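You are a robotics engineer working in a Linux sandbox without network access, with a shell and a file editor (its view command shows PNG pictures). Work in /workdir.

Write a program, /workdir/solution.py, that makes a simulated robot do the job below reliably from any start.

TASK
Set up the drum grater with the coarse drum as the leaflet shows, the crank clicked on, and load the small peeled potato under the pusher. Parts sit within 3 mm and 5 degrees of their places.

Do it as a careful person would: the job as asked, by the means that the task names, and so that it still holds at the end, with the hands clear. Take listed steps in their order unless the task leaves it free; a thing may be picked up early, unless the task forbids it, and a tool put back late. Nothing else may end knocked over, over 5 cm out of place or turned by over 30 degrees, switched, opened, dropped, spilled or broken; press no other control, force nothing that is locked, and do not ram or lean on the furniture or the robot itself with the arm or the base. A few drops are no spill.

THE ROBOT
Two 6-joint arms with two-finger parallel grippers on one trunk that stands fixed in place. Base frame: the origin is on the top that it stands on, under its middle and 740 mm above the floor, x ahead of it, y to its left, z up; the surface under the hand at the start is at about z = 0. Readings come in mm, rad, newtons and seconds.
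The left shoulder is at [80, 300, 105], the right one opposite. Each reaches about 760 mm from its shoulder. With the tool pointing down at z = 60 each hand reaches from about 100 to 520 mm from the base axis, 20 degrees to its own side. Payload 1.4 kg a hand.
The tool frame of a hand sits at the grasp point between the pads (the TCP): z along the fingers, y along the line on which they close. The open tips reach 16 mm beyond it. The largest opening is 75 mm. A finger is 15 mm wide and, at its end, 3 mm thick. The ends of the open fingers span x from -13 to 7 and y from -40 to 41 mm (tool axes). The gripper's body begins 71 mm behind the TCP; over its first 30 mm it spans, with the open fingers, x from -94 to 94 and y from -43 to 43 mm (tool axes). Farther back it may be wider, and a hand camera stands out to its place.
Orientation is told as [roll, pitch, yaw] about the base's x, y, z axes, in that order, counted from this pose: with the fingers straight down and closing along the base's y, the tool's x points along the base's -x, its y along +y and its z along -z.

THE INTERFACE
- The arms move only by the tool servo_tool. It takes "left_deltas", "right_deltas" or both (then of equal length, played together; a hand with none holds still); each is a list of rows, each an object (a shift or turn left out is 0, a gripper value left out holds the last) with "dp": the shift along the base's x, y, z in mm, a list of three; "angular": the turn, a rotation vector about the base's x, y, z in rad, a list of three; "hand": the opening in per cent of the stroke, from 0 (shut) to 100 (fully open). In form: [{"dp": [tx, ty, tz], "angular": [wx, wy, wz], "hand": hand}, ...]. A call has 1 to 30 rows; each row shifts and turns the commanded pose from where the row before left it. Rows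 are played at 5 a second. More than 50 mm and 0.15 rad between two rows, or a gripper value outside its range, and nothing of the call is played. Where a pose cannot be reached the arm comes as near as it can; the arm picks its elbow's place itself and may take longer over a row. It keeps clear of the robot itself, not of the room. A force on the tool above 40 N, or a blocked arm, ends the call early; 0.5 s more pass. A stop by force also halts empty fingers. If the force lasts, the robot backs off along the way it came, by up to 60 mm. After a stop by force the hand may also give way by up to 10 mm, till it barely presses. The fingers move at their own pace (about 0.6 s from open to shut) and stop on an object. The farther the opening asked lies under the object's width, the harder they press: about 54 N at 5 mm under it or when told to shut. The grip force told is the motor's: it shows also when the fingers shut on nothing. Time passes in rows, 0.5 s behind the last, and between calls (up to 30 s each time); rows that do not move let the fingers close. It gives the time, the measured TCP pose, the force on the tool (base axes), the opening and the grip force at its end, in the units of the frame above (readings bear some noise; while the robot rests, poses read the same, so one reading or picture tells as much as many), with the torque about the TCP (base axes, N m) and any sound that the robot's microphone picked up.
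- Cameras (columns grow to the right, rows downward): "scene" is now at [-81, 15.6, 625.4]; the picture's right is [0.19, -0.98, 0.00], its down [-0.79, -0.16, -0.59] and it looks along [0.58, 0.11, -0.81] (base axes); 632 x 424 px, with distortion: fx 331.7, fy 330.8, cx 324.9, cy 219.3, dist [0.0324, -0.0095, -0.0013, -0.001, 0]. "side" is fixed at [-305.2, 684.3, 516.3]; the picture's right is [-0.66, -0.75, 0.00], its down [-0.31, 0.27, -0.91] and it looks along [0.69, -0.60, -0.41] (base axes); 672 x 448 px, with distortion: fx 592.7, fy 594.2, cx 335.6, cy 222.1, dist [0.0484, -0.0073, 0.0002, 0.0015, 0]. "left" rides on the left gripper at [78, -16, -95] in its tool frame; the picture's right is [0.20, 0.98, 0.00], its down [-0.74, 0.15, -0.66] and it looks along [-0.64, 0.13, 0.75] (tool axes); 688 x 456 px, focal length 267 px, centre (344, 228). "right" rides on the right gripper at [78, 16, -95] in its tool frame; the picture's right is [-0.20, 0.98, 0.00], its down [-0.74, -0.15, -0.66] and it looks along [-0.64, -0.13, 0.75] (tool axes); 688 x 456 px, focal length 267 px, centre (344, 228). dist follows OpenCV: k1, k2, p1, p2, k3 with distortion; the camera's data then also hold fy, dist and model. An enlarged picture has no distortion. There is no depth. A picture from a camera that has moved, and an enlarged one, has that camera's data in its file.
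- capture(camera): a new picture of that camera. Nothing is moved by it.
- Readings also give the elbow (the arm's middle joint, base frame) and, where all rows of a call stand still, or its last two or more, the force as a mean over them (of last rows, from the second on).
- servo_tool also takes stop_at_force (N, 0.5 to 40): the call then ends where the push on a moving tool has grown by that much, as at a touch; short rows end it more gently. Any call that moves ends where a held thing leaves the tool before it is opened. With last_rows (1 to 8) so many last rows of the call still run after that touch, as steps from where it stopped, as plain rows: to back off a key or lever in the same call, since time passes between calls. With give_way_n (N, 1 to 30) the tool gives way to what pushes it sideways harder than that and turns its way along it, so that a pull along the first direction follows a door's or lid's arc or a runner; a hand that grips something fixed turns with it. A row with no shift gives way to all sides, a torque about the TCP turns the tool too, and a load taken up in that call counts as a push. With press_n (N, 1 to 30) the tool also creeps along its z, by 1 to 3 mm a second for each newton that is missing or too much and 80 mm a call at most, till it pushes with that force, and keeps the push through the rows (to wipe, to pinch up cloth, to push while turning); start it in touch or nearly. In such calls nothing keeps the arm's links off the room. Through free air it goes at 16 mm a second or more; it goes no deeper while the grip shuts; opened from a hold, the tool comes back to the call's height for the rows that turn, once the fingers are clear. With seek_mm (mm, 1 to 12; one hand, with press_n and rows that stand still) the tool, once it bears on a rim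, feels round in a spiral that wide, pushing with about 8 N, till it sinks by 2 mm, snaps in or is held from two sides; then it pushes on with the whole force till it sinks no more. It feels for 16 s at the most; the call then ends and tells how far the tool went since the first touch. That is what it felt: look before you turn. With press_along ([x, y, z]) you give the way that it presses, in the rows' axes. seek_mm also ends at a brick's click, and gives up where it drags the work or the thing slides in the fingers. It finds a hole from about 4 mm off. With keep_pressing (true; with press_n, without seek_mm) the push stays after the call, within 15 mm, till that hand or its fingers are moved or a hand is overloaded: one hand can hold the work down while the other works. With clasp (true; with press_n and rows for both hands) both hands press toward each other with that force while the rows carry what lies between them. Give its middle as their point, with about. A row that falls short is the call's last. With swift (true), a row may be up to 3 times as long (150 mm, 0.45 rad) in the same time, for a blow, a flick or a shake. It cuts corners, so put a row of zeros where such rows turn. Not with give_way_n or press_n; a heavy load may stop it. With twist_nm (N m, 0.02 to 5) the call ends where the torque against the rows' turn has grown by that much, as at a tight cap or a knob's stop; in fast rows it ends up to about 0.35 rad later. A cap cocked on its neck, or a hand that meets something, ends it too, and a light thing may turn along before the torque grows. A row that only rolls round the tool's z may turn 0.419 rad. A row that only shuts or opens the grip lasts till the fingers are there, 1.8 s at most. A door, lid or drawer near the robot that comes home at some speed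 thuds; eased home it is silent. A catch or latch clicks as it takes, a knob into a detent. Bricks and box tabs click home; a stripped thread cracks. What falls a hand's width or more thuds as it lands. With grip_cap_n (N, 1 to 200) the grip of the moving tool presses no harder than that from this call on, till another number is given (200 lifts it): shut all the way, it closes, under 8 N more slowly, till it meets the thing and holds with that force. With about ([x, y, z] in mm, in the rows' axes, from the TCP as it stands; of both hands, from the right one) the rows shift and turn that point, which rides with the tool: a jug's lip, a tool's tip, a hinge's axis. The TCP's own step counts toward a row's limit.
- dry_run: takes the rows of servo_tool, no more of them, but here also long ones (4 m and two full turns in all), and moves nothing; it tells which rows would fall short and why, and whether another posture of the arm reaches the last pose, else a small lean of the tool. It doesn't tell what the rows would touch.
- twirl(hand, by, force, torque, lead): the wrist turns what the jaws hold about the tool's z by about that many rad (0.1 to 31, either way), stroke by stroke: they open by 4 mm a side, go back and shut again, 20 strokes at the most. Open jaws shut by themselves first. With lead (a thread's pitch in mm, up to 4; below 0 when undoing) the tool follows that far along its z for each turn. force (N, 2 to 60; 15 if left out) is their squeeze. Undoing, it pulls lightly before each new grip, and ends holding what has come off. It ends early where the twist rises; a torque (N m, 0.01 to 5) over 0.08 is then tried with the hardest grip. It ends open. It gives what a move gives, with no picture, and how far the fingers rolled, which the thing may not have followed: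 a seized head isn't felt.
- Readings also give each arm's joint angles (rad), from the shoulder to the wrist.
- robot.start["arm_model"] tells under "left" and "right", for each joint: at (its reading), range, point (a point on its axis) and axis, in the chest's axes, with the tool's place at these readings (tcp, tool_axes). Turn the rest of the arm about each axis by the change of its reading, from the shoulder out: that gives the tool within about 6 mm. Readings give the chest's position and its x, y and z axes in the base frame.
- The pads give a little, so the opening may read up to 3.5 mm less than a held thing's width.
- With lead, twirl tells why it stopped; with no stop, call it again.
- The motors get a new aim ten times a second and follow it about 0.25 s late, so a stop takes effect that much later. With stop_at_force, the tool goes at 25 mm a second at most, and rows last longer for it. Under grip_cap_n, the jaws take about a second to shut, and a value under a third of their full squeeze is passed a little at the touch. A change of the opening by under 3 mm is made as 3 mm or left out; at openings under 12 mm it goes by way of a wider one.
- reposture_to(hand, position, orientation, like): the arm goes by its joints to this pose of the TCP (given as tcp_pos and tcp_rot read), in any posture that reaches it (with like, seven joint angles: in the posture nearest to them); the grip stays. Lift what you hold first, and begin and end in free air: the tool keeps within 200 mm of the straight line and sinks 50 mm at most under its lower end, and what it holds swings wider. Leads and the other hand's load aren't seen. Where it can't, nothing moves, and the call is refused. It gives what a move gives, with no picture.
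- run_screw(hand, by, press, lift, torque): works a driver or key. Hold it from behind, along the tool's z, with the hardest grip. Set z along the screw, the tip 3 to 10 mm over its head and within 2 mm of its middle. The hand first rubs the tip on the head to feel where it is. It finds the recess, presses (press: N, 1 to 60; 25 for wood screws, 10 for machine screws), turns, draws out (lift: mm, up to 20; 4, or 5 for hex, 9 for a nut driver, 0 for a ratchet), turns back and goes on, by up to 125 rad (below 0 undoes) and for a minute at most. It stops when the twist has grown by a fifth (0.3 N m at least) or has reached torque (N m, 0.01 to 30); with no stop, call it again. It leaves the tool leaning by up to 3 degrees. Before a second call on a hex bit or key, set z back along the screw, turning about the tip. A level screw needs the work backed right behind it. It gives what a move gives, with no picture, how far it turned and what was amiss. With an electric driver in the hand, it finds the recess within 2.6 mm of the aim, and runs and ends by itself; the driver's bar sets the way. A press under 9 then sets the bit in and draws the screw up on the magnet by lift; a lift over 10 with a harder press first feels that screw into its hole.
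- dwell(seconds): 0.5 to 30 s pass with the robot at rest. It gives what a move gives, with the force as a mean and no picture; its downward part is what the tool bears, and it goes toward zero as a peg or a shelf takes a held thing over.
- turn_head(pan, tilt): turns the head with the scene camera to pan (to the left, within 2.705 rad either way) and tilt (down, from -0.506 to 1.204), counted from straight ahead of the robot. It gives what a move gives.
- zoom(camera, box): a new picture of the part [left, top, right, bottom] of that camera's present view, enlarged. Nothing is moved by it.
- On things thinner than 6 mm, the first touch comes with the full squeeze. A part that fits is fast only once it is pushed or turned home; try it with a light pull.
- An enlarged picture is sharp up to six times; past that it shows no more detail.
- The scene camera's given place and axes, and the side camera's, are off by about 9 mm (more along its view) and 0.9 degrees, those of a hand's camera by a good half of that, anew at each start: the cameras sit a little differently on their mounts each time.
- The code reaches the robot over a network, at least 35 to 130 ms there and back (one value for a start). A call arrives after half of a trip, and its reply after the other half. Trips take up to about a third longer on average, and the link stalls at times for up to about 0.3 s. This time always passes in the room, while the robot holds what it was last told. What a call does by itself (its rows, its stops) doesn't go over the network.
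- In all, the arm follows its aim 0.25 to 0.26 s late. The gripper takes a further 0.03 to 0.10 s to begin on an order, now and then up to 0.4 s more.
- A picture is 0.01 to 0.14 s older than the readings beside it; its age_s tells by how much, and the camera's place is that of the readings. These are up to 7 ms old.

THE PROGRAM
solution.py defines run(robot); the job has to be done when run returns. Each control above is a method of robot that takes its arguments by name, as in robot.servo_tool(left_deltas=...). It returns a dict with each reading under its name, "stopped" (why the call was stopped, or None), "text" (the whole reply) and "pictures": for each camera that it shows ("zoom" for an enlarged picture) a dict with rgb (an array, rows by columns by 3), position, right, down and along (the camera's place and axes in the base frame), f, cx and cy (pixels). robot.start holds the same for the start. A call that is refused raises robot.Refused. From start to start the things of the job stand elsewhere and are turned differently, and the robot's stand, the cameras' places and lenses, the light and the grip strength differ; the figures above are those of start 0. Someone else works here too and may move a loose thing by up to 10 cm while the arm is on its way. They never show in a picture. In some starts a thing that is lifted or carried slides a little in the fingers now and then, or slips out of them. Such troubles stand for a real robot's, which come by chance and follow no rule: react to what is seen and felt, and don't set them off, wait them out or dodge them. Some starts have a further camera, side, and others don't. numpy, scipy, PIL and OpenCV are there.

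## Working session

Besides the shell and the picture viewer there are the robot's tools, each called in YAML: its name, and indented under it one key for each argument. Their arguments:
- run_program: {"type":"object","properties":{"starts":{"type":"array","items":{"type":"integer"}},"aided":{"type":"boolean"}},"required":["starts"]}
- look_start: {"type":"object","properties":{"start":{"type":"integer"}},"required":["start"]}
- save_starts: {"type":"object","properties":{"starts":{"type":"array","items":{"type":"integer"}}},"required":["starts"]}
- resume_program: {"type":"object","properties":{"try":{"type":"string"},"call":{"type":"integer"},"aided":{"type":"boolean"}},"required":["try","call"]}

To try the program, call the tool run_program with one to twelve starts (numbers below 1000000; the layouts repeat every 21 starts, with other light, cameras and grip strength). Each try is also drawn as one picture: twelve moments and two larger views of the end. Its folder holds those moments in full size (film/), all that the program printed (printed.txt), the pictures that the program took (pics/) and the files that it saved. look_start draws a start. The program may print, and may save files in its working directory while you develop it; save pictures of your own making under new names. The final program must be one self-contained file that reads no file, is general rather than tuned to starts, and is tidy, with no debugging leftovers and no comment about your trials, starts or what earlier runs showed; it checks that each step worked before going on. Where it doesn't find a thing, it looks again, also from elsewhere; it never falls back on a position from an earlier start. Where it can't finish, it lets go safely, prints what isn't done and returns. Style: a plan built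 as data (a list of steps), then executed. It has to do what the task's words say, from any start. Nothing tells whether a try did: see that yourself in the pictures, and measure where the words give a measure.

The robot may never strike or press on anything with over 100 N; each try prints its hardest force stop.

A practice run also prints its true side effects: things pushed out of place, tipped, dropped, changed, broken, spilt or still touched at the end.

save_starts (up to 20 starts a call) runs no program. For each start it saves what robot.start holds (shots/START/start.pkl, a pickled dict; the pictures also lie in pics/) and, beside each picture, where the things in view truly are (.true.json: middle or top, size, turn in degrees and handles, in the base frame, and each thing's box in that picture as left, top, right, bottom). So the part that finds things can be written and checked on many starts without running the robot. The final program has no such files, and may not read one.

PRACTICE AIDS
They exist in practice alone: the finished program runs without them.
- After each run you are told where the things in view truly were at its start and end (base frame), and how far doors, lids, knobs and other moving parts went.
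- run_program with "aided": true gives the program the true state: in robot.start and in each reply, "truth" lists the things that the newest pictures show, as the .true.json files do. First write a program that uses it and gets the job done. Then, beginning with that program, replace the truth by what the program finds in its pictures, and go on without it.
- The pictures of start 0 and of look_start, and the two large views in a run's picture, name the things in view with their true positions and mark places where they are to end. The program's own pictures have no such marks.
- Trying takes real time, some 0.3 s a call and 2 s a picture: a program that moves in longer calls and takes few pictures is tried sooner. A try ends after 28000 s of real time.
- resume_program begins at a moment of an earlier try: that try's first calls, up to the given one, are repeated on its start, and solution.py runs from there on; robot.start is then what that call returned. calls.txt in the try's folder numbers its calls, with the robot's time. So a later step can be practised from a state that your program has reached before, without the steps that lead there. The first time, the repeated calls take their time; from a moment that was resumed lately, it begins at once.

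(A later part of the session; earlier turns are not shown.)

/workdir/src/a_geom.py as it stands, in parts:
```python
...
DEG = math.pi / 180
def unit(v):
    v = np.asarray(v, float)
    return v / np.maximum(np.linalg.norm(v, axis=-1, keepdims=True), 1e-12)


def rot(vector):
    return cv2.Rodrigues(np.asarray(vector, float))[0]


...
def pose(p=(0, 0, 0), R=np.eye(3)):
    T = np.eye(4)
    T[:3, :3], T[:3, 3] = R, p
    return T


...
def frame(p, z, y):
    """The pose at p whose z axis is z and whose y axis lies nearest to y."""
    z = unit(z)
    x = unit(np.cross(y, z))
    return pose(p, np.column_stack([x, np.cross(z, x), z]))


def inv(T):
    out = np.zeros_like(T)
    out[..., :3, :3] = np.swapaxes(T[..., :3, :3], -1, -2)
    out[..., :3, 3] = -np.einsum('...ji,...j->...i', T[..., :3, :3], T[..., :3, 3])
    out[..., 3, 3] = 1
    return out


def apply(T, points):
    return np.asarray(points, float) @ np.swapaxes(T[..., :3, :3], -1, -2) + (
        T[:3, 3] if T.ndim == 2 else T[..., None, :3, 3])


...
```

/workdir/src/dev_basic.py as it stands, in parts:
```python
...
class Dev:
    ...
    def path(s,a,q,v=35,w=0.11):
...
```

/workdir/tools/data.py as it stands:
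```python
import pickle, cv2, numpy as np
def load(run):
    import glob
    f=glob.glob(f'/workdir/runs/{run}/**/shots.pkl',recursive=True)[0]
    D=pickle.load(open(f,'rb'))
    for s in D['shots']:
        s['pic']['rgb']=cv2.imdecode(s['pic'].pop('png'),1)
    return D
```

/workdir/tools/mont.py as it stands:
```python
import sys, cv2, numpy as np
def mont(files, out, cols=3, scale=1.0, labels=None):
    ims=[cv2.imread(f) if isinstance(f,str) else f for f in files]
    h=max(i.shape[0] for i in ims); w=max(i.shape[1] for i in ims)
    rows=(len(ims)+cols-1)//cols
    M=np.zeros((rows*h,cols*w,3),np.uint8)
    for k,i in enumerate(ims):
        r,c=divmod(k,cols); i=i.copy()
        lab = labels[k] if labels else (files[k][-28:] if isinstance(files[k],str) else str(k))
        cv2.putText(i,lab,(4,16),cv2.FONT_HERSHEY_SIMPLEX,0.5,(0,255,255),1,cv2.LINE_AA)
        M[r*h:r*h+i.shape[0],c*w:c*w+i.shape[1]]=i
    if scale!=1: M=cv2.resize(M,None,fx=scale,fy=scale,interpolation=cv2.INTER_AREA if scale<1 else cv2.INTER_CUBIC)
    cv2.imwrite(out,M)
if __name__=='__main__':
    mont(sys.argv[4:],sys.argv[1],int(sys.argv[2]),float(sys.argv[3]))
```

View /workdir/view/a.png

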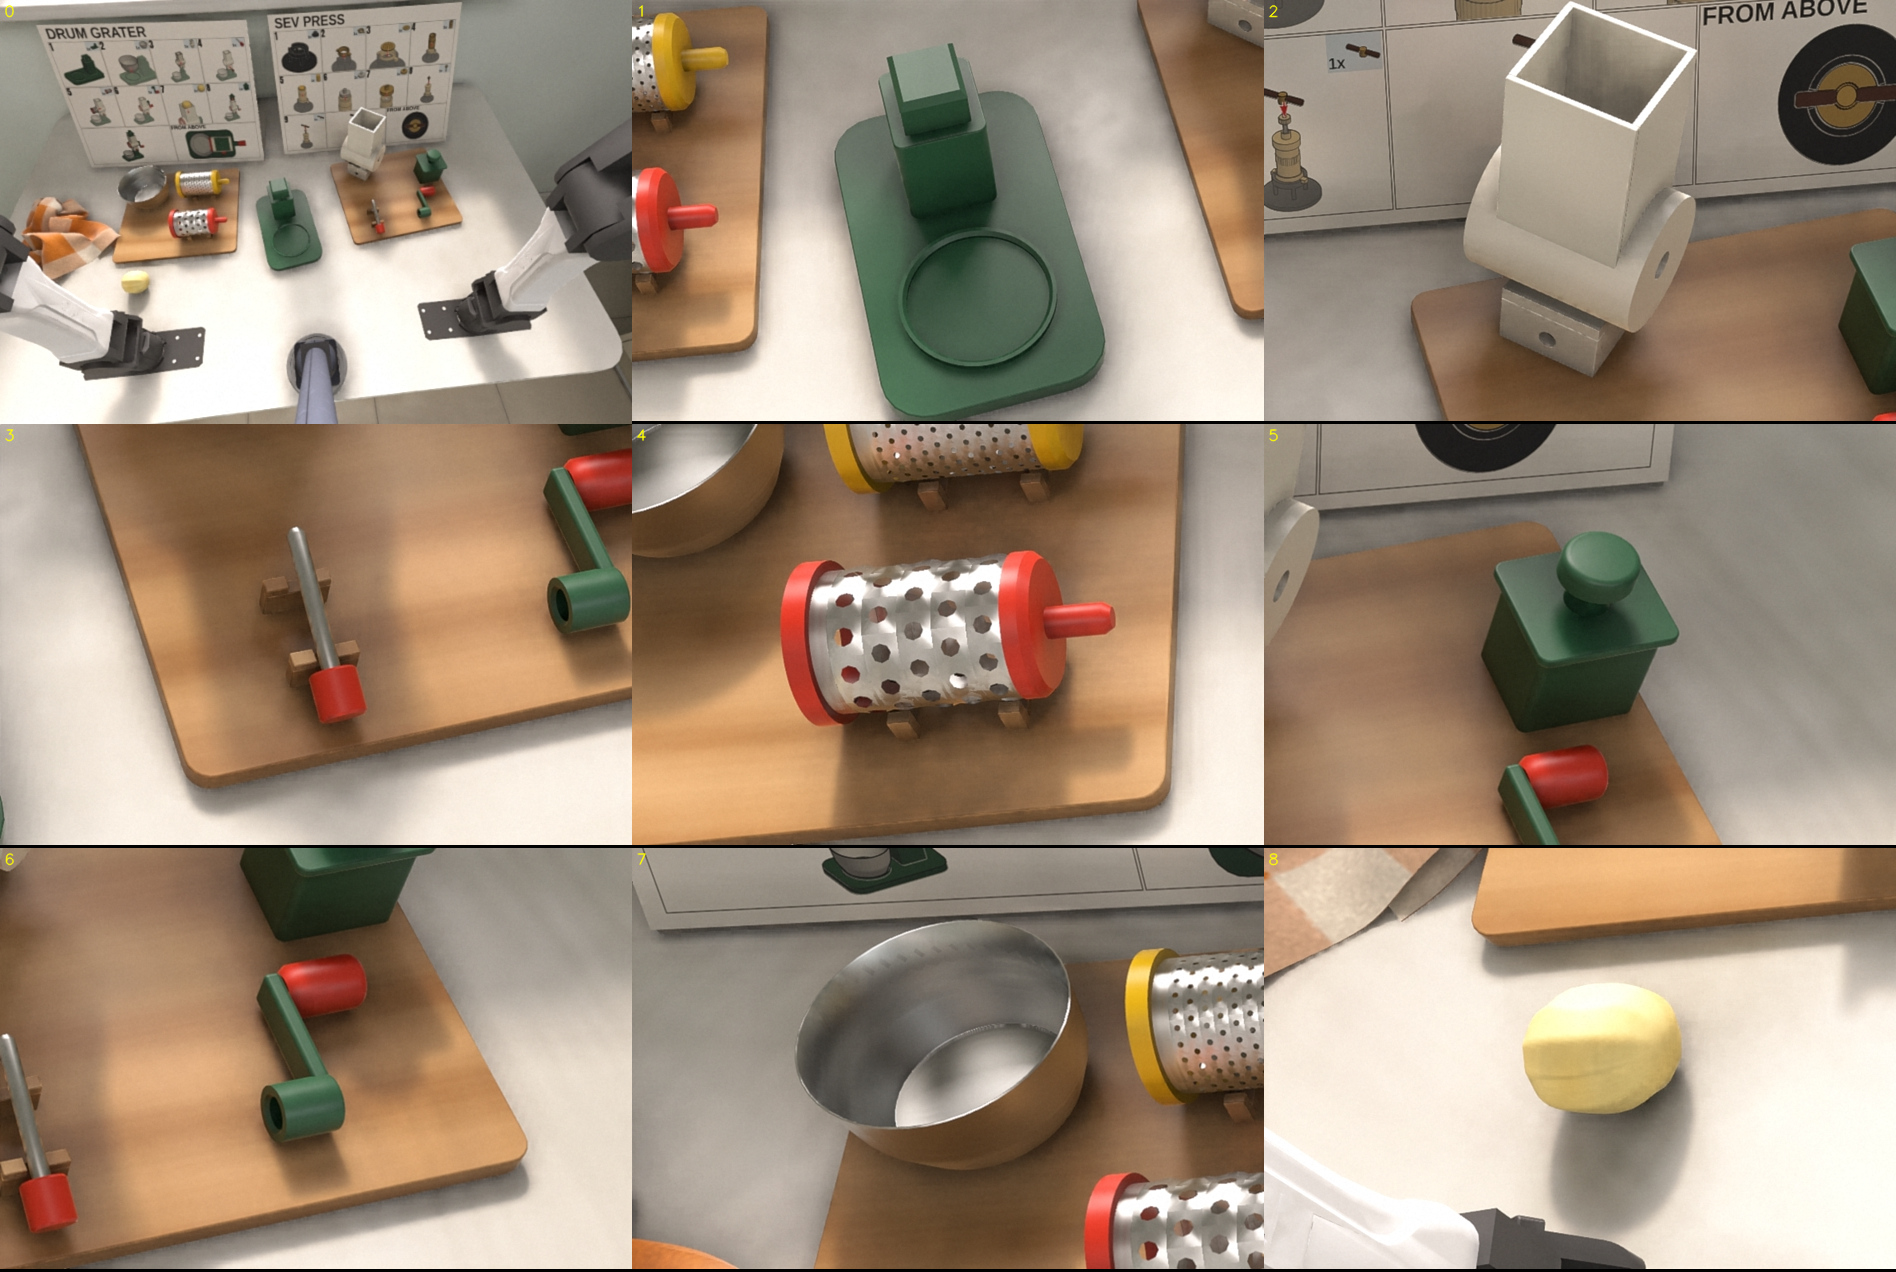

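View /workdir/view/b.png

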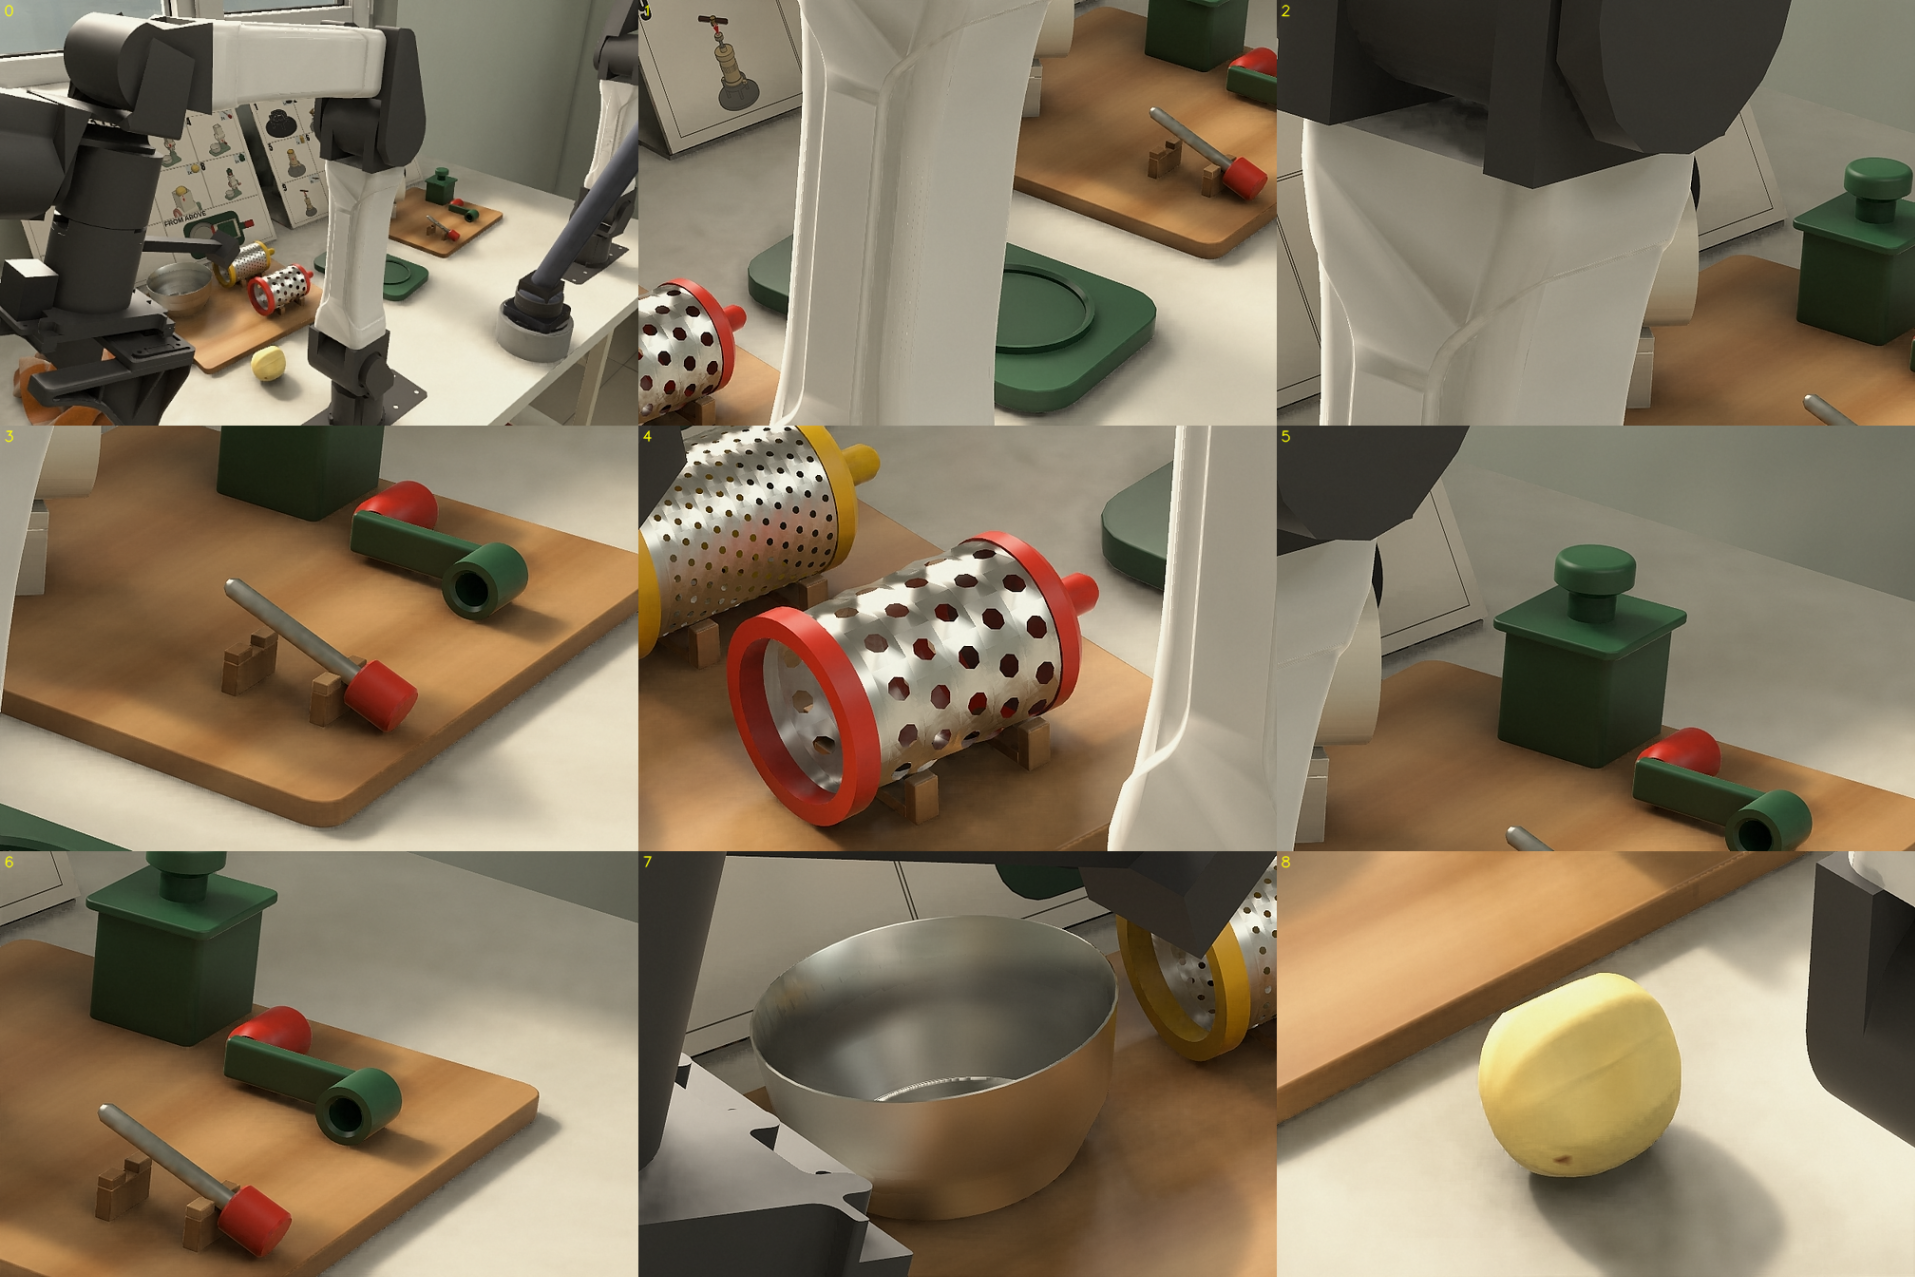

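```bash
cd /workdir
cat > src/b_shape.py <<'EOF'
# ----------------------------------------------------------------------------
# Shapes: unions of convex solids, with the lines that show in a picture
# ----------------------------------------------------------------------------

COLOURS = ('green', 'red', 'cream', 'steel', 'yellow', 'black', 'wood', 'potato')


class Solid:
    """A convex body lofted through rings of corners that run anticlockwise."""

    def __init__(self, colour, rings, lines=True):
        rings = np.asarray(rings, float)
        after = np.roll(rings, -1, 1)
        axis = unit(np.cross(rings[0], after[0]).sum(0))
        walls = unit(np.cross(after[1:] - rings[:-1], rings[1:] - after[:-1]))
        caps = np.broadcast_to(axis, rings[:1].shape)
        faces = np.concatenate([-caps, walls, caps])
        normals = np.concatenate([walls.reshape(-1, 3), [-axis, axis]])
        self.colour = COLOURS.index(colour)
        self.corners = rings.reshape(-1, 3)
        self.planes = normals, (self.corners @ normals.T).max(0)
        self.centre = (self.corners.min(0) + self.corners.max(0)) / 2
        self.radius = np.linalg.norm(self.corners - self.centre, axis=1).max()
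        around = np.stack([rings, after, faces[:-1], faces[1:]], -2).reshape(-1, 4, 3)
        along = np.stack([rings[:-1], rings[1:], np.roll(walls, 1, 1), walls], -2).reshape(-1, 4, 3)
        self.edges = np.concatenate([around, along])[:None if lines else 0]

    def mark(self, ring, normal):
        """Adds the outline of an opening in the face with this normal."""
        normal = np.broadcast_to(normal, ring.shape)
        self.edges = np.concatenate([self.edges, np.stack([ring, np.roll(ring, -1, 0), normal, normal], 1)])
        return self

    def height_over(self, points):
        """How far points lie outside at the least; below zero inside."""
        return (points @ self.planes[0].T - self.planes[1]).max(-1)

    def blocks(self, eye, rays):
        """Which of the stretches from eye to eye + rays pass through the body."""
        normals, offsets = self.planes
        slope = rays @ normals.T
        with np.errstate(divide='ignore', invalid='ignore'):
            t = (offsets - 0.2 - normals @ eye) / slope
        enter = np.where(slope < 0, t, 0).max(1)
        return enter < np.where(slope >= 0, t, 1).min(1)


def circle(centre, radius, axis=Z, corners=40):
    a = np.arange(corners) * 2 * math.pi / corners
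    u = np.roll(np.abs(axis), 1)
    return centre + radius * (np.outer(np.cos(a), u) + np.outer(np.sin(a), np.cross(axis, u)))


def oblong(centre, length, width, radius=0.0):
    """A level rectangle, with round corners if radius is given."""
    points = []
    for k, (i, j) in enumerate([(1, 1), (-1, 1), (-1, -1), (1, -1)]):
        for a in (k + np.linspace(0, 1, 6 if radius else 1)) * math.pi / 2:
            points.append([i * (length / 2 - radius) + radius * math.cos(a),
                           j * (width / 2 - radius) + radius * math.sin(a), 0])
    return np.array(points) + centre


def lathe(colour, profile, axis=Z, origin=(0, 0, 0), corners=40, lines=True):
    """A round body from (place along the axis, radius) pairs."""
    return Solid(colour, [circle(origin + h * axis, r, axis, corners) for h, r in profile], lines)


def block(colour, x, y, z, radius=0.0, lines=True):
    """A box from its spans along x, y and z."""
    middle = np.array([sum(x) / 2, sum(y) / 2, 0])
    return Solid(colour, [oblong(middle + h * Z, x[1] - x[0], y[1] - y[0], radius) for h in z], lines)


class Shape:
    """A rigid thing made of solids."""

    def __init__(self, *solids):
        self.solids = solids
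        self.corners = np.concatenate([s.corners for s in solids])
        self.centre = (self.corners.min(0) + self.corners.max(0)) / 2
        self.radius = np.linalg.norm(self.corners - self.centre, axis=1).max()
        self.edges = np.concatenate([s.edges for s in solids])
        self.colours = np.concatenate([np.full(len(s.edges), s.colour) for s in solids])
        bend = (self.edges[:, 2] * self.edges[:, 3]).sum(1)
        self.crisp = (bend < math.cos(28 * DEG)) | (self.edges[:, 2] == self.edges[:, 3]).all(1)

    def lines(self, eye, count):
        """Evenly spread points on the lines that face the eye.

        Gives their edges, their places along these, and whether they are on an outline.
        """
        a, b, n1, n2 = self.edges.transpose(1, 0, 2)
        sight = unit(eye - a)
        f1, f2 = (n1 * sight).sum(1), (n2 * sight).sum(1)
        outline = (f1 > 0) != (f2 > 0)
        shown = np.flatnonzero(outline | self.crisp & (np.minimum(f1, f2) > 0.05))
        length = np.linalg.norm(np.cross(b[shown] - a[shown], sight[shown]), axis=1) + 1e-9
        ends = np.cumsum(length)
        at = (np.arange(count) + 0.5) / count * ends[-1]
        k = np.searchsorted(ends, at)
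        return shown[k], 1 - (ends[k] - at) / length[k], outline[shown[k]]

    def on_edges(self, edge, t):
        return self.edges[edge, 0] + t[:, None] * (self.edges[edge, 1] - self.edges[edge, 0])

    def hides(self, eye, points):
        rays = points - eye
        length = np.linalg.norm(rays, axis=1)
        hidden = np.zeros(len(points), bool)
        for solid in self.solids:
            to = solid.centre - eye
            ahead = rays @ to / length
            near = np.flatnonzero(~hidden & (to @ to - ahead ** 2 < solid.radius ** 2)
                                  & (ahead - solid.radius < length))
            if len(near):
                hidden[near] = solid.blocks(eye, rays[near])
        return hidden

    def height_over(self, points, reach=40.0):
        """The clearance of points from the shape, told truly only up to reach."""
        out = np.full(len(points), reach)
        for solid in self.solids:
            near = np.flatnonzero(((points - solid.centre) ** 2).sum(1) < (solid.radius + reach) ** 2)
            if len(near):
                out[near] = np.minimum(out[near], solid.height_over(points[near]))
        return out


class Frame:
    """A pose that is counted from a parent frame, or from the robot's base."""

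    def __init__(self, name, T=np.eye(4), shape=None, parent=None):
        self.name, self.local, self.shape, self.parent = name, T, shape, parent

    @property
    def T(self):
        return self.local if self.parent is None else self.parent.T @ self.local

    @property
    def centre(self):
        return apply(self.T, self.shape.centre)

    def lineage(self):
        return [self] + (self.parent.lineage() if self.parent else [])

    def attach(self, parent, T=None):
        """Hangs the frame on another parent, staying where it is or going to T."""
        T = self.T if T is None else T
        self.parent, self.local = parent, T if parent is None else inv(parent.T) @ T


def hidden_by(things, eye, points):
    hidden = np.zeros(len(points), bool)
    for thing in things:
        back = inv(thing.T)
        open_ = np.flatnonzero(~hidden)
        hidden[open_] = thing.shape.hides(apply(back, eye), apply(back, points[open_]))
    return hidden
EOF
cat > src/d_view.py <<'EOF'
# ----------------------------------------------------------------------------
# Pictures, and fitting shapes to them
# ----------------------------------------------------------------------------

DIRECTIONS = 8


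def ramp(value, low, high):
    return np.clip((value - low) / (high - low), 0, 1)


def camera_pose(picture):
    return frame(picture['position'], picture['along'], picture['down'])


def sample(image, points):
    points = points.astype(np.float32).reshape(len(points), -1, 2)
    return cv2.remap(image, points, None, cv2.INTER_LINEAR)


class View:
    """A picture without distortion, tied to the frame of its camera."""

    def __init__(self, camera, picture, white=None):
        rgb = np.asarray(picture['rgb'])
        self.camera, self.f = camera, float(picture['f'])
        self.middle = np.array([picture['cx'], picture['cy']], float) - 0.5
        self.size = np.array(rgb.shape[1::-1])
        if 'dist' in picture:
            K = np.array([[self.f, 0, self.middle[0]], [0, self.f, self.middle[1]], [0, 0, 1]])
            lens = K * [[1, 1, 1], [1, picture['fy'] / self.f, 1], [1, 1, 1]]
            maps = cv2.initUndistortRectifyMap(lens, np.asarray(picture['dist'], float), None, K,
                                               tuple(self.size), cv2.CV_32FC1)
            rgb = cv2.remap(rgb, *maps, cv2.INTER_CUBIC, borderMode=cv2.BORDER_REPLICATE)
        self.rgb = rgb
        smooth = cv2.GaussianBlur(rgb.astype(np.float32), (0, 0), 0.7)
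        self.white = self.find_white(smooth) if white is None else white
        level = 110 * np.log(smooth + 60)
        self.slopes = [cv2.Scharr(level, cv2.CV_32F, *d, scale=1 / 32) for d in ((1, 0), (0, 1))]
        self.colours = self.classify(smooth / self.white)
        self.maps = {}

    @staticmethod
    def find_white(rgb):
        """The colour cast, from the pale surfaces in the picture."""
        flat = rgb[::4, ::4].reshape(-1, 3)
        top, low = flat.max(1), flat.min(1)
        pale = flat[(low > 0.7 * top) & (top > 90) & (top < 248)]
        cast = np.median(pale / pale.mean(1, keepdims=True), 0) if len(pale) > 200 else np.ones(3)
        return cast.astype(np.float32)

    @staticmethod
    def classify(rgb):
        """For each of COLOURS, how well each pixel matches it, from 0 to 1."""
        r, g, b = cv2.split(rgb + 6)
        top = np.maximum(np.maximum(r, g), b)
        tint = 1 - np.minimum(np.minimum(r, g), b) / top
        green = ramp(g / r, 1.06, 1.2) * ramp(g / b, 0.98, 1.08)
        red = ramp(r / g, 1.45, 1.9) * ramp(b / g, 0.66, 0.8)
        cream = ramp(tint, 0.36, 0.24) * ramp(top, 45, 75) * (1 - green)
        yellow = ramp(b / g, 0.5, 0.38) * ramp(g / r, 0.66, 0.74)
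        black = ramp(top, 125, 90) * ramp(tint, 0.36, 0.24) * (1 - green)
        wood = ramp(r / g, 1.15, 1.25) * ramp(b / g, 0.88, 0.78) * (1 - yellow)
        potato = ramp(b / g, 0.86, 0.76) * ramp(g / r, 0.82, 0.88) * ramp(g / r, 1.12, 1.04) * (1 - yellow)
        return [green, red, cream, 1 - np.maximum(green, red), yellow, black, wood, potato]

    def pixels(self, local):
        return self.middle + self.f * local[..., :2] / np.maximum(local[..., 2:], 1.0)

    def project(self, points):
        return self.pixels(apply(inv(self.camera.T), points))

    def inside(self, pixels, border=3):
        return ((pixels >= border) & (pixels < self.size - 1 - border)).all(-1)

    def rays(self, pixels):
        local = np.concatenate([(pixels - self.middle) / self.f, np.ones(pixels.shape[:-1] + (1,))], -1)
        return local @ self.camera.T[:3, :3].T

    def on_level(self, pixels, z):
        """Where the rays through these pixels come down to the height z."""
        eye, rays = self.camera.T[:3, 3], self.rays(np.asarray(pixels, float))
        return eye + rays * (z - eye[2]) / np.minimum(rays[..., 2:], -1e-3)

    @staticmethod
    def sharpness(gx, gy, nx, ny):
        """The picture's slope across a line, less its slope along the line."""
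        across = np.sqrt(((gx * nx + gy * ny) ** 2).sum(-1))
        return across, np.maximum(across - 1.5 * np.sqrt(((gy * nx - gx * ny) ** 2).sum(-1)), 0)

    def search_maps(self, shrink):
        """Maps of edges by direction, then of colours, at a smaller size."""
        if shrink not in self.maps:
            size = tuple(-(-self.size // shrink))
            maps = []
            for a in np.arange(DIRECTIONS) * math.pi / DIRECTIONS:
                edge = self.sharpness(*self.slopes, math.cos(a), math.sin(a))[1]
                edge = cv2.dilate(edge * edge / (edge * edge + 9), np.ones((shrink | 1,) * 2, np.uint8))
                edge = cv2.resize(edge, size, interpolation=cv2.INTER_AREA)
                maps.append(cv2.GaussianBlur(edge, (0, 0), 0.7) - 0.5 * cv2.GaussianBlur(edge, (0, 0), 4))
            self.maps[shrink] = maps + [cv2.resize(c, size, interpolation=cv2.INTER_AREA) for c in self.colours]
        return self.maps[shrink]


class Trace:
    """The points on a thing's lines that a view should show."""

    def __init__(self, view, thing, others=(), count=400, border=3):
        shape, T = thing.shape, thing.T
        eye = view.camera.T[:3, 3]
        own_eye = apply(inv(T), eye)
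        edge, t, outline = shape.lines(own_eye, count)
        own = shape.on_edges(edge, t)
        to_camera = inv(view.camera.T) @ T
        local = apply(to_camera, own)
        keep = np.flatnonzero((local[:, 2] > 15) & view.inside(view.pixels(local), border))
        keep = keep[~shape.hides(own_eye, own[keep])]
        self.unhidden = len(keep)
        keep = keep[~hidden_by([o for o in others if o is not thing], eye, apply(T, own[keep]))]
        self.view, self.thing, self.share = view, thing, len(keep) / count
        self.edge, self.t, self.outline, self.own = edge[keep], t[keep], outline[keep], own[keep]
        self.colour = shape.colours[self.edge]
        a, b, n1, n2 = shape.edges[self.edge].transpose(1, 0, 2)
        local = local[keep]
        self.pixels = view.pixels(local)
        along = unit(view.pixels(local + 0.1 * unit(b - a) @ to_camera[:3, :3].T) - self.pixels)
        outward = view.pixels(local + 0.1 * (n1 + n2) @ to_camera[:3, :3].T) - self.pixels
        normal = along[:, ::-1] * [1, -1]
        self.normal = normal * np.where((normal * outward).sum(1) < 0, -1, 1)[:, None]
        self.scale = view.f / local[:, 2]

    def __len__(self):
        return len(self.edge)

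    def now(self):
        return self.view.project(apply(self.thing.T, self.own))

    def colour_at(self, pixels):
        out = np.zeros(pixels.shape[:-1], np.float32)
        for c in np.unique(self.colour):
            mine = self.colour == c
            out[mine] = sample(self.view.colours[c], pixels[mine]).reshape(out[mine].shape)
        return out

    def find_edges(self, reach, most=4):
        """Looks along the normals for edges: their offsets, and how good they are."""
        steps = np.arange(-reach - 1, reach + 2)
        line = self.pixels[:, None] + steps[:, None] * self.normal[:, None]
        aside = self.normal[:, None, ::-1] * [1.5, -1.5]
        gx, gy = (sum(sample(s, line + k * aside) for k in (-1, 0, 1)) / 3 for s in self.view.slopes)
        slope, clean = self.view.sharpness(gx, gy, self.normal[:, :1, None], self.normal[:, 1:, None])
        inner = self.colour_at(line - 2.2 * self.normal[:, None])
        outer = self.colour_at(line + 2.2 * self.normal[:, None])
        match = np.where(self.outline[:, None], inner, np.maximum(inner, outer))
        good = clean ** 2 / (clean ** 2 + 4) * (0.25 + 0.75 * match)
        before, here, after = slope[:, :-2], slope[:, 1:-1], slope[:, 2:]
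        good = np.where((here > before) & (here >= after), good[:, 1:-1], 0)
        place = steps[1:-1] + 0.5 * (after - before) / np.maximum(2 * here - before - after, 1e-6)
        best = np.argsort(-good, 1)[:, :most]
        self.good = np.take_along_axis(good, best, 1)
        self.offsets = np.where(self.good > 0, np.take_along_axis(place, best, 1), 1e3)

    def weigh(self, moved, spread):
        """For points moved along their normals: how far off their edges lie, and how surely."""
        miss = self.offsets - moved[..., None]
        w = self.good * np.exp(-0.5 * (miss / spread) ** 2)
        total = w.sum(-1)
        return (w * miss).sum(-1) / (total + 1e-9), total / (total + 0.15)
EOF
cat > tools/dims.py <<'EOF'
"""Parametric part models + bundle adjustment of their dimensions (dev only)."""
import sys, json, os; sys.path.insert(0,'/workdir/tools')
for n in ['a_geom','b_shape','d_view']: exec(open(f'/workdir/src/{n}.py').read())
from data import load
from mont import mont
A=np.array
PAR=dict(
 base=dict(L=190,W=116,r=22,t=12,rx=-38,ro=39,ri=36,rt=16,px=42,pl=44,pw=44,pr=4,sh=78,tl=34,tw=34,tc=100,top=104,tl2=28,tw2=28,hz=90,hr=4.3),
 housing=dict(sl=48,sw=42,st=30,hz=12,hr=4.3,bz=62,br=31,x0=-44,x1=38,bi=28,xr=6,hl=56,hw=52,hx=0,top=156,il=50,iw=46),
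 drum=dict(x1=8,r0=29.5,ri=23,rs=26,x2=72,r2=26.5,x3=78,x4=81,r4=23,sr=5,x5=104,x6=107,r6=3),
 pin=dict(hl=18,hr=9,sr=3.5,x1=71,x2=74,r2=1.8),
 crank=dict(hl=26,hr=11,br=7,a0=18,a1=26,aw=7,az=-58,kz=-52,k0=27,k1=29,k2=53,k3=56,kr=11,kr0=9,kr3=8),
 pusher=dict(bl=47,bw=43,br=3,f0=50,f1=54,fl=58,fw=54,fr=4,sr=8,k0=64,k1=72,top=74,kr=14,kr2=12),
 bowl=dict(r0=32,r1=42,h1=12,r2=48,h2=28,r3=50,top=48),
 plate=dict(x0=-36,x1=36,w=100,t=3,r=5,hx=20,hy0=60,hy1=88,hr=3.5),
 board=dict(L=250,W=230,t=10,r=12))
if os.path.exists('/workdir/tools/par.json'):
    for k,v in json.load(open('/workdir/tools/par.json')).items(): PAR[k].update({a:b for a,b in v.items() if a in PAR[k]})
class N:
    def __init__(s,d): s.__dict__.update(d)
def make(name,d):
    p=N(d)
    if name=='base':
        ten=Solid('green',[oblong(A([p.px,0,z]),l,w) for z,l,w in[(p.sh,p.tl,p.tw),(p.tc,p.tl,p.tw),(p.top,p.tl2,p.tw2)]])
        for s in(1,-1): ten.mark(circle(A([p.px,s*p.tw/2,p.hz]),p.hr,Y,16),s*Y)
        return Shape(block('green',(-p.L/2,p.L/2),(-p.W/2,p.W/2),(0,p.t),p.r),
          lathe('green',[(p.t,p.ro),(p.rt,p.ro)],origin=A([p.rx,0,0])).mark(circle(A([p.rx,0,p.rt]),p.ri),Z),
          block('green',(p.px-p.pl/2,p.px+p.pl/2),(-p.pw/2,p.pw/2),(p.t,p.sh),p.pr),ten)
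    if name=='housing':
        so=block('cream',(-p.sl/2,p.sl/2),(-p.sw/2,p.sw/2),(0,p.st))
        for s in(1,-1): so.mark(circle(A([0,s*p.sw/2,p.hz]),p.hr,Y,16),s*Y)
        return Shape(so,lathe('cream',[(p.x0,p.br),(p.x1,p.br)],X,A([0,0,p.bz])).mark(circle(A([p.x0,0,p.bz]),p.bi,X),-X).mark(circle(A([p.x1,0,p.bz]),p.xr,X,16),X),
          block('cream',(p.hx-p.hl/2,p.hx+p.hl/2),(-p.hw/2,p.hw/2),(p.bz,p.top)).mark(oblong(A([p.hx,0,p.top]),p.il,p.iw),Z))
    if name=='drum':
        return Shape(lathe('red',[(0,p.r0),(p.x1,p.r0)],X).mark(circle(A([0,0,0]),p.ri,X),-X),lathe('steel',[(p.x1,p.rs),(p.x2,p.rs)],X),
          lathe('red',[(p.x2,p.r2),(p.x3,p.r2),(p.x4,p.r4)],X),lathe('red',[(p.x4,p.sr),(p.x5,p.sr),(p.x6,p.r6)],X,corners=24))
    if name=='pin':
        return Shape(lathe('red',[(0,p.hr),(p.hl,p.hr)],X,corners=24),lathe('steel',[(p.hl,p.sr),(p.x1,p.sr),(p.x2,p.r2)],X,corners=24))
    if name=='crank':
        return Shape(lathe('green',[(0,p.hr),(p.hl,p.hr)],X,corners=24).mark(circle(A([0,0,0]),p.br,X,24),-X),
          block('green',(p.a0,p.a1),(-p.aw,p.aw),(p.az,-5)),
          lathe('red',[(p.k0,p.kr0),(p.k1,p.kr),(p.k2,p.kr),(p.k3,p.kr3)],X,A([0,0,p.kz]),24))
    if name=='pusher':
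        return Shape(block('green',(-p.bl/2,p.bl/2),(-p.bw/2,p.bw/2),(0,p.f0),p.br),block('green',(-p.fl/2,p.fl/2),(-p.fw/2,p.fw/2),(p.f0,p.f1),p.fr),
          lathe('green',[(p.f1,p.sr),(p.k0,p.sr)],corners=24),lathe('green',[(p.k0,p.kr),(p.k1,p.kr),(p.top,p.kr2)],corners=24))
    if name=='bowl':
        return Shape(lathe('steel',[(0,p.r0),(p.h1,p.r1),(p.h2,p.r2),(p.top,p.r3)]))
    if name=='plate':
        b=block('black',(p.x0,p.x1),(-p.w,p.w),(0,p.t),p.r)
        for x in(-p.hx,p.hx):
            for y in(p.hy0,p.hy1,-p.hy0,-p.hy1): b.mark(circle(A([(p.x0+p.x1)/2+x,y,p.t]),p.hr,Z,12),Z)
        return Shape(b,block('black',(-42,42),(-45,45),(0,110),lines=False))
    if name=='board':
        return Shape(block('wood',(-p.L/2,p.L/2),(-p.W/2,p.W/2),(0,p.t),p.r))
def draw(view,things,others=(),zoom=1,count=1500):
    im=cv2.resize(view.rgb[...,::-1],None,fx=zoom,fy=zoom,interpolation=cv2.INTER_CUBIC)
    for t in things:
        tr=Trace(view,t,others,count)
        for p in (tr.pixels+0.5)*zoom-0.5:
            im[int(round(p[1])),int(round(p[0]))]=(255,0,255)
    return im
TRUE={'drum grater base':'base','grater housing':'housing','locking pin':'pin','coarse grating drum':'drum','potato pusher':'pusher','grater crank':'crank','small steel bowl':'bowl','drum board':'board','housing board':'board'}
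def true_pose(name,t,shape):
    Rz=rot(Z*t['yaw']*DEG); k=TRUE[name]
    if k in('base','bowl','board') or (k in('housing','pusher') and t['tilt']==0): R=Rz
    elif k=='drum': R=rot(Z*(t['yaw']-180)*DEG)
    elif k=='pin': R=rot(Z*(t['yaw']+90)*DEG)@rot(-Y*(90-t['tilt'])*DEG)
    elif k=='crank': R=Rz@np.column_stack([-Y,Z,-X])
    else: return None
    T=pose(A(t['centre'],float)-R@shape.centre,R)
    if k in('base','board'): T[2,3]=0
    return T
EOF
cat > tools/t1.py <<'EOF'
from dims import *
D=load('007_start0'); SH={k:make(k,v) for k,v in PAR.items()}
th={n:Frame(n,true_pose(n,t,SH[TRUE[n]]),SH[TRUE[n]]) for n,t in D['extra'].items() if n in TRUE}
for y in(300,-300): th[f'p{y}']=Frame('plate',pose([60,y,0]),SH['plate'])
ims=[]
for s in D['shots']:
    if s['cam']=='scene_zoom' and 'potato' not in s['tag'][-6:]:
        v=View(Frame('c',camera_pose(s['pic'])),s['pic']); ims.append(draw(v,th.values(),th.values()))
mont(ims,'/workdir/view/a.png',3)
EOF
cd tools && python3 t1.py
```

```text
(no output)
```

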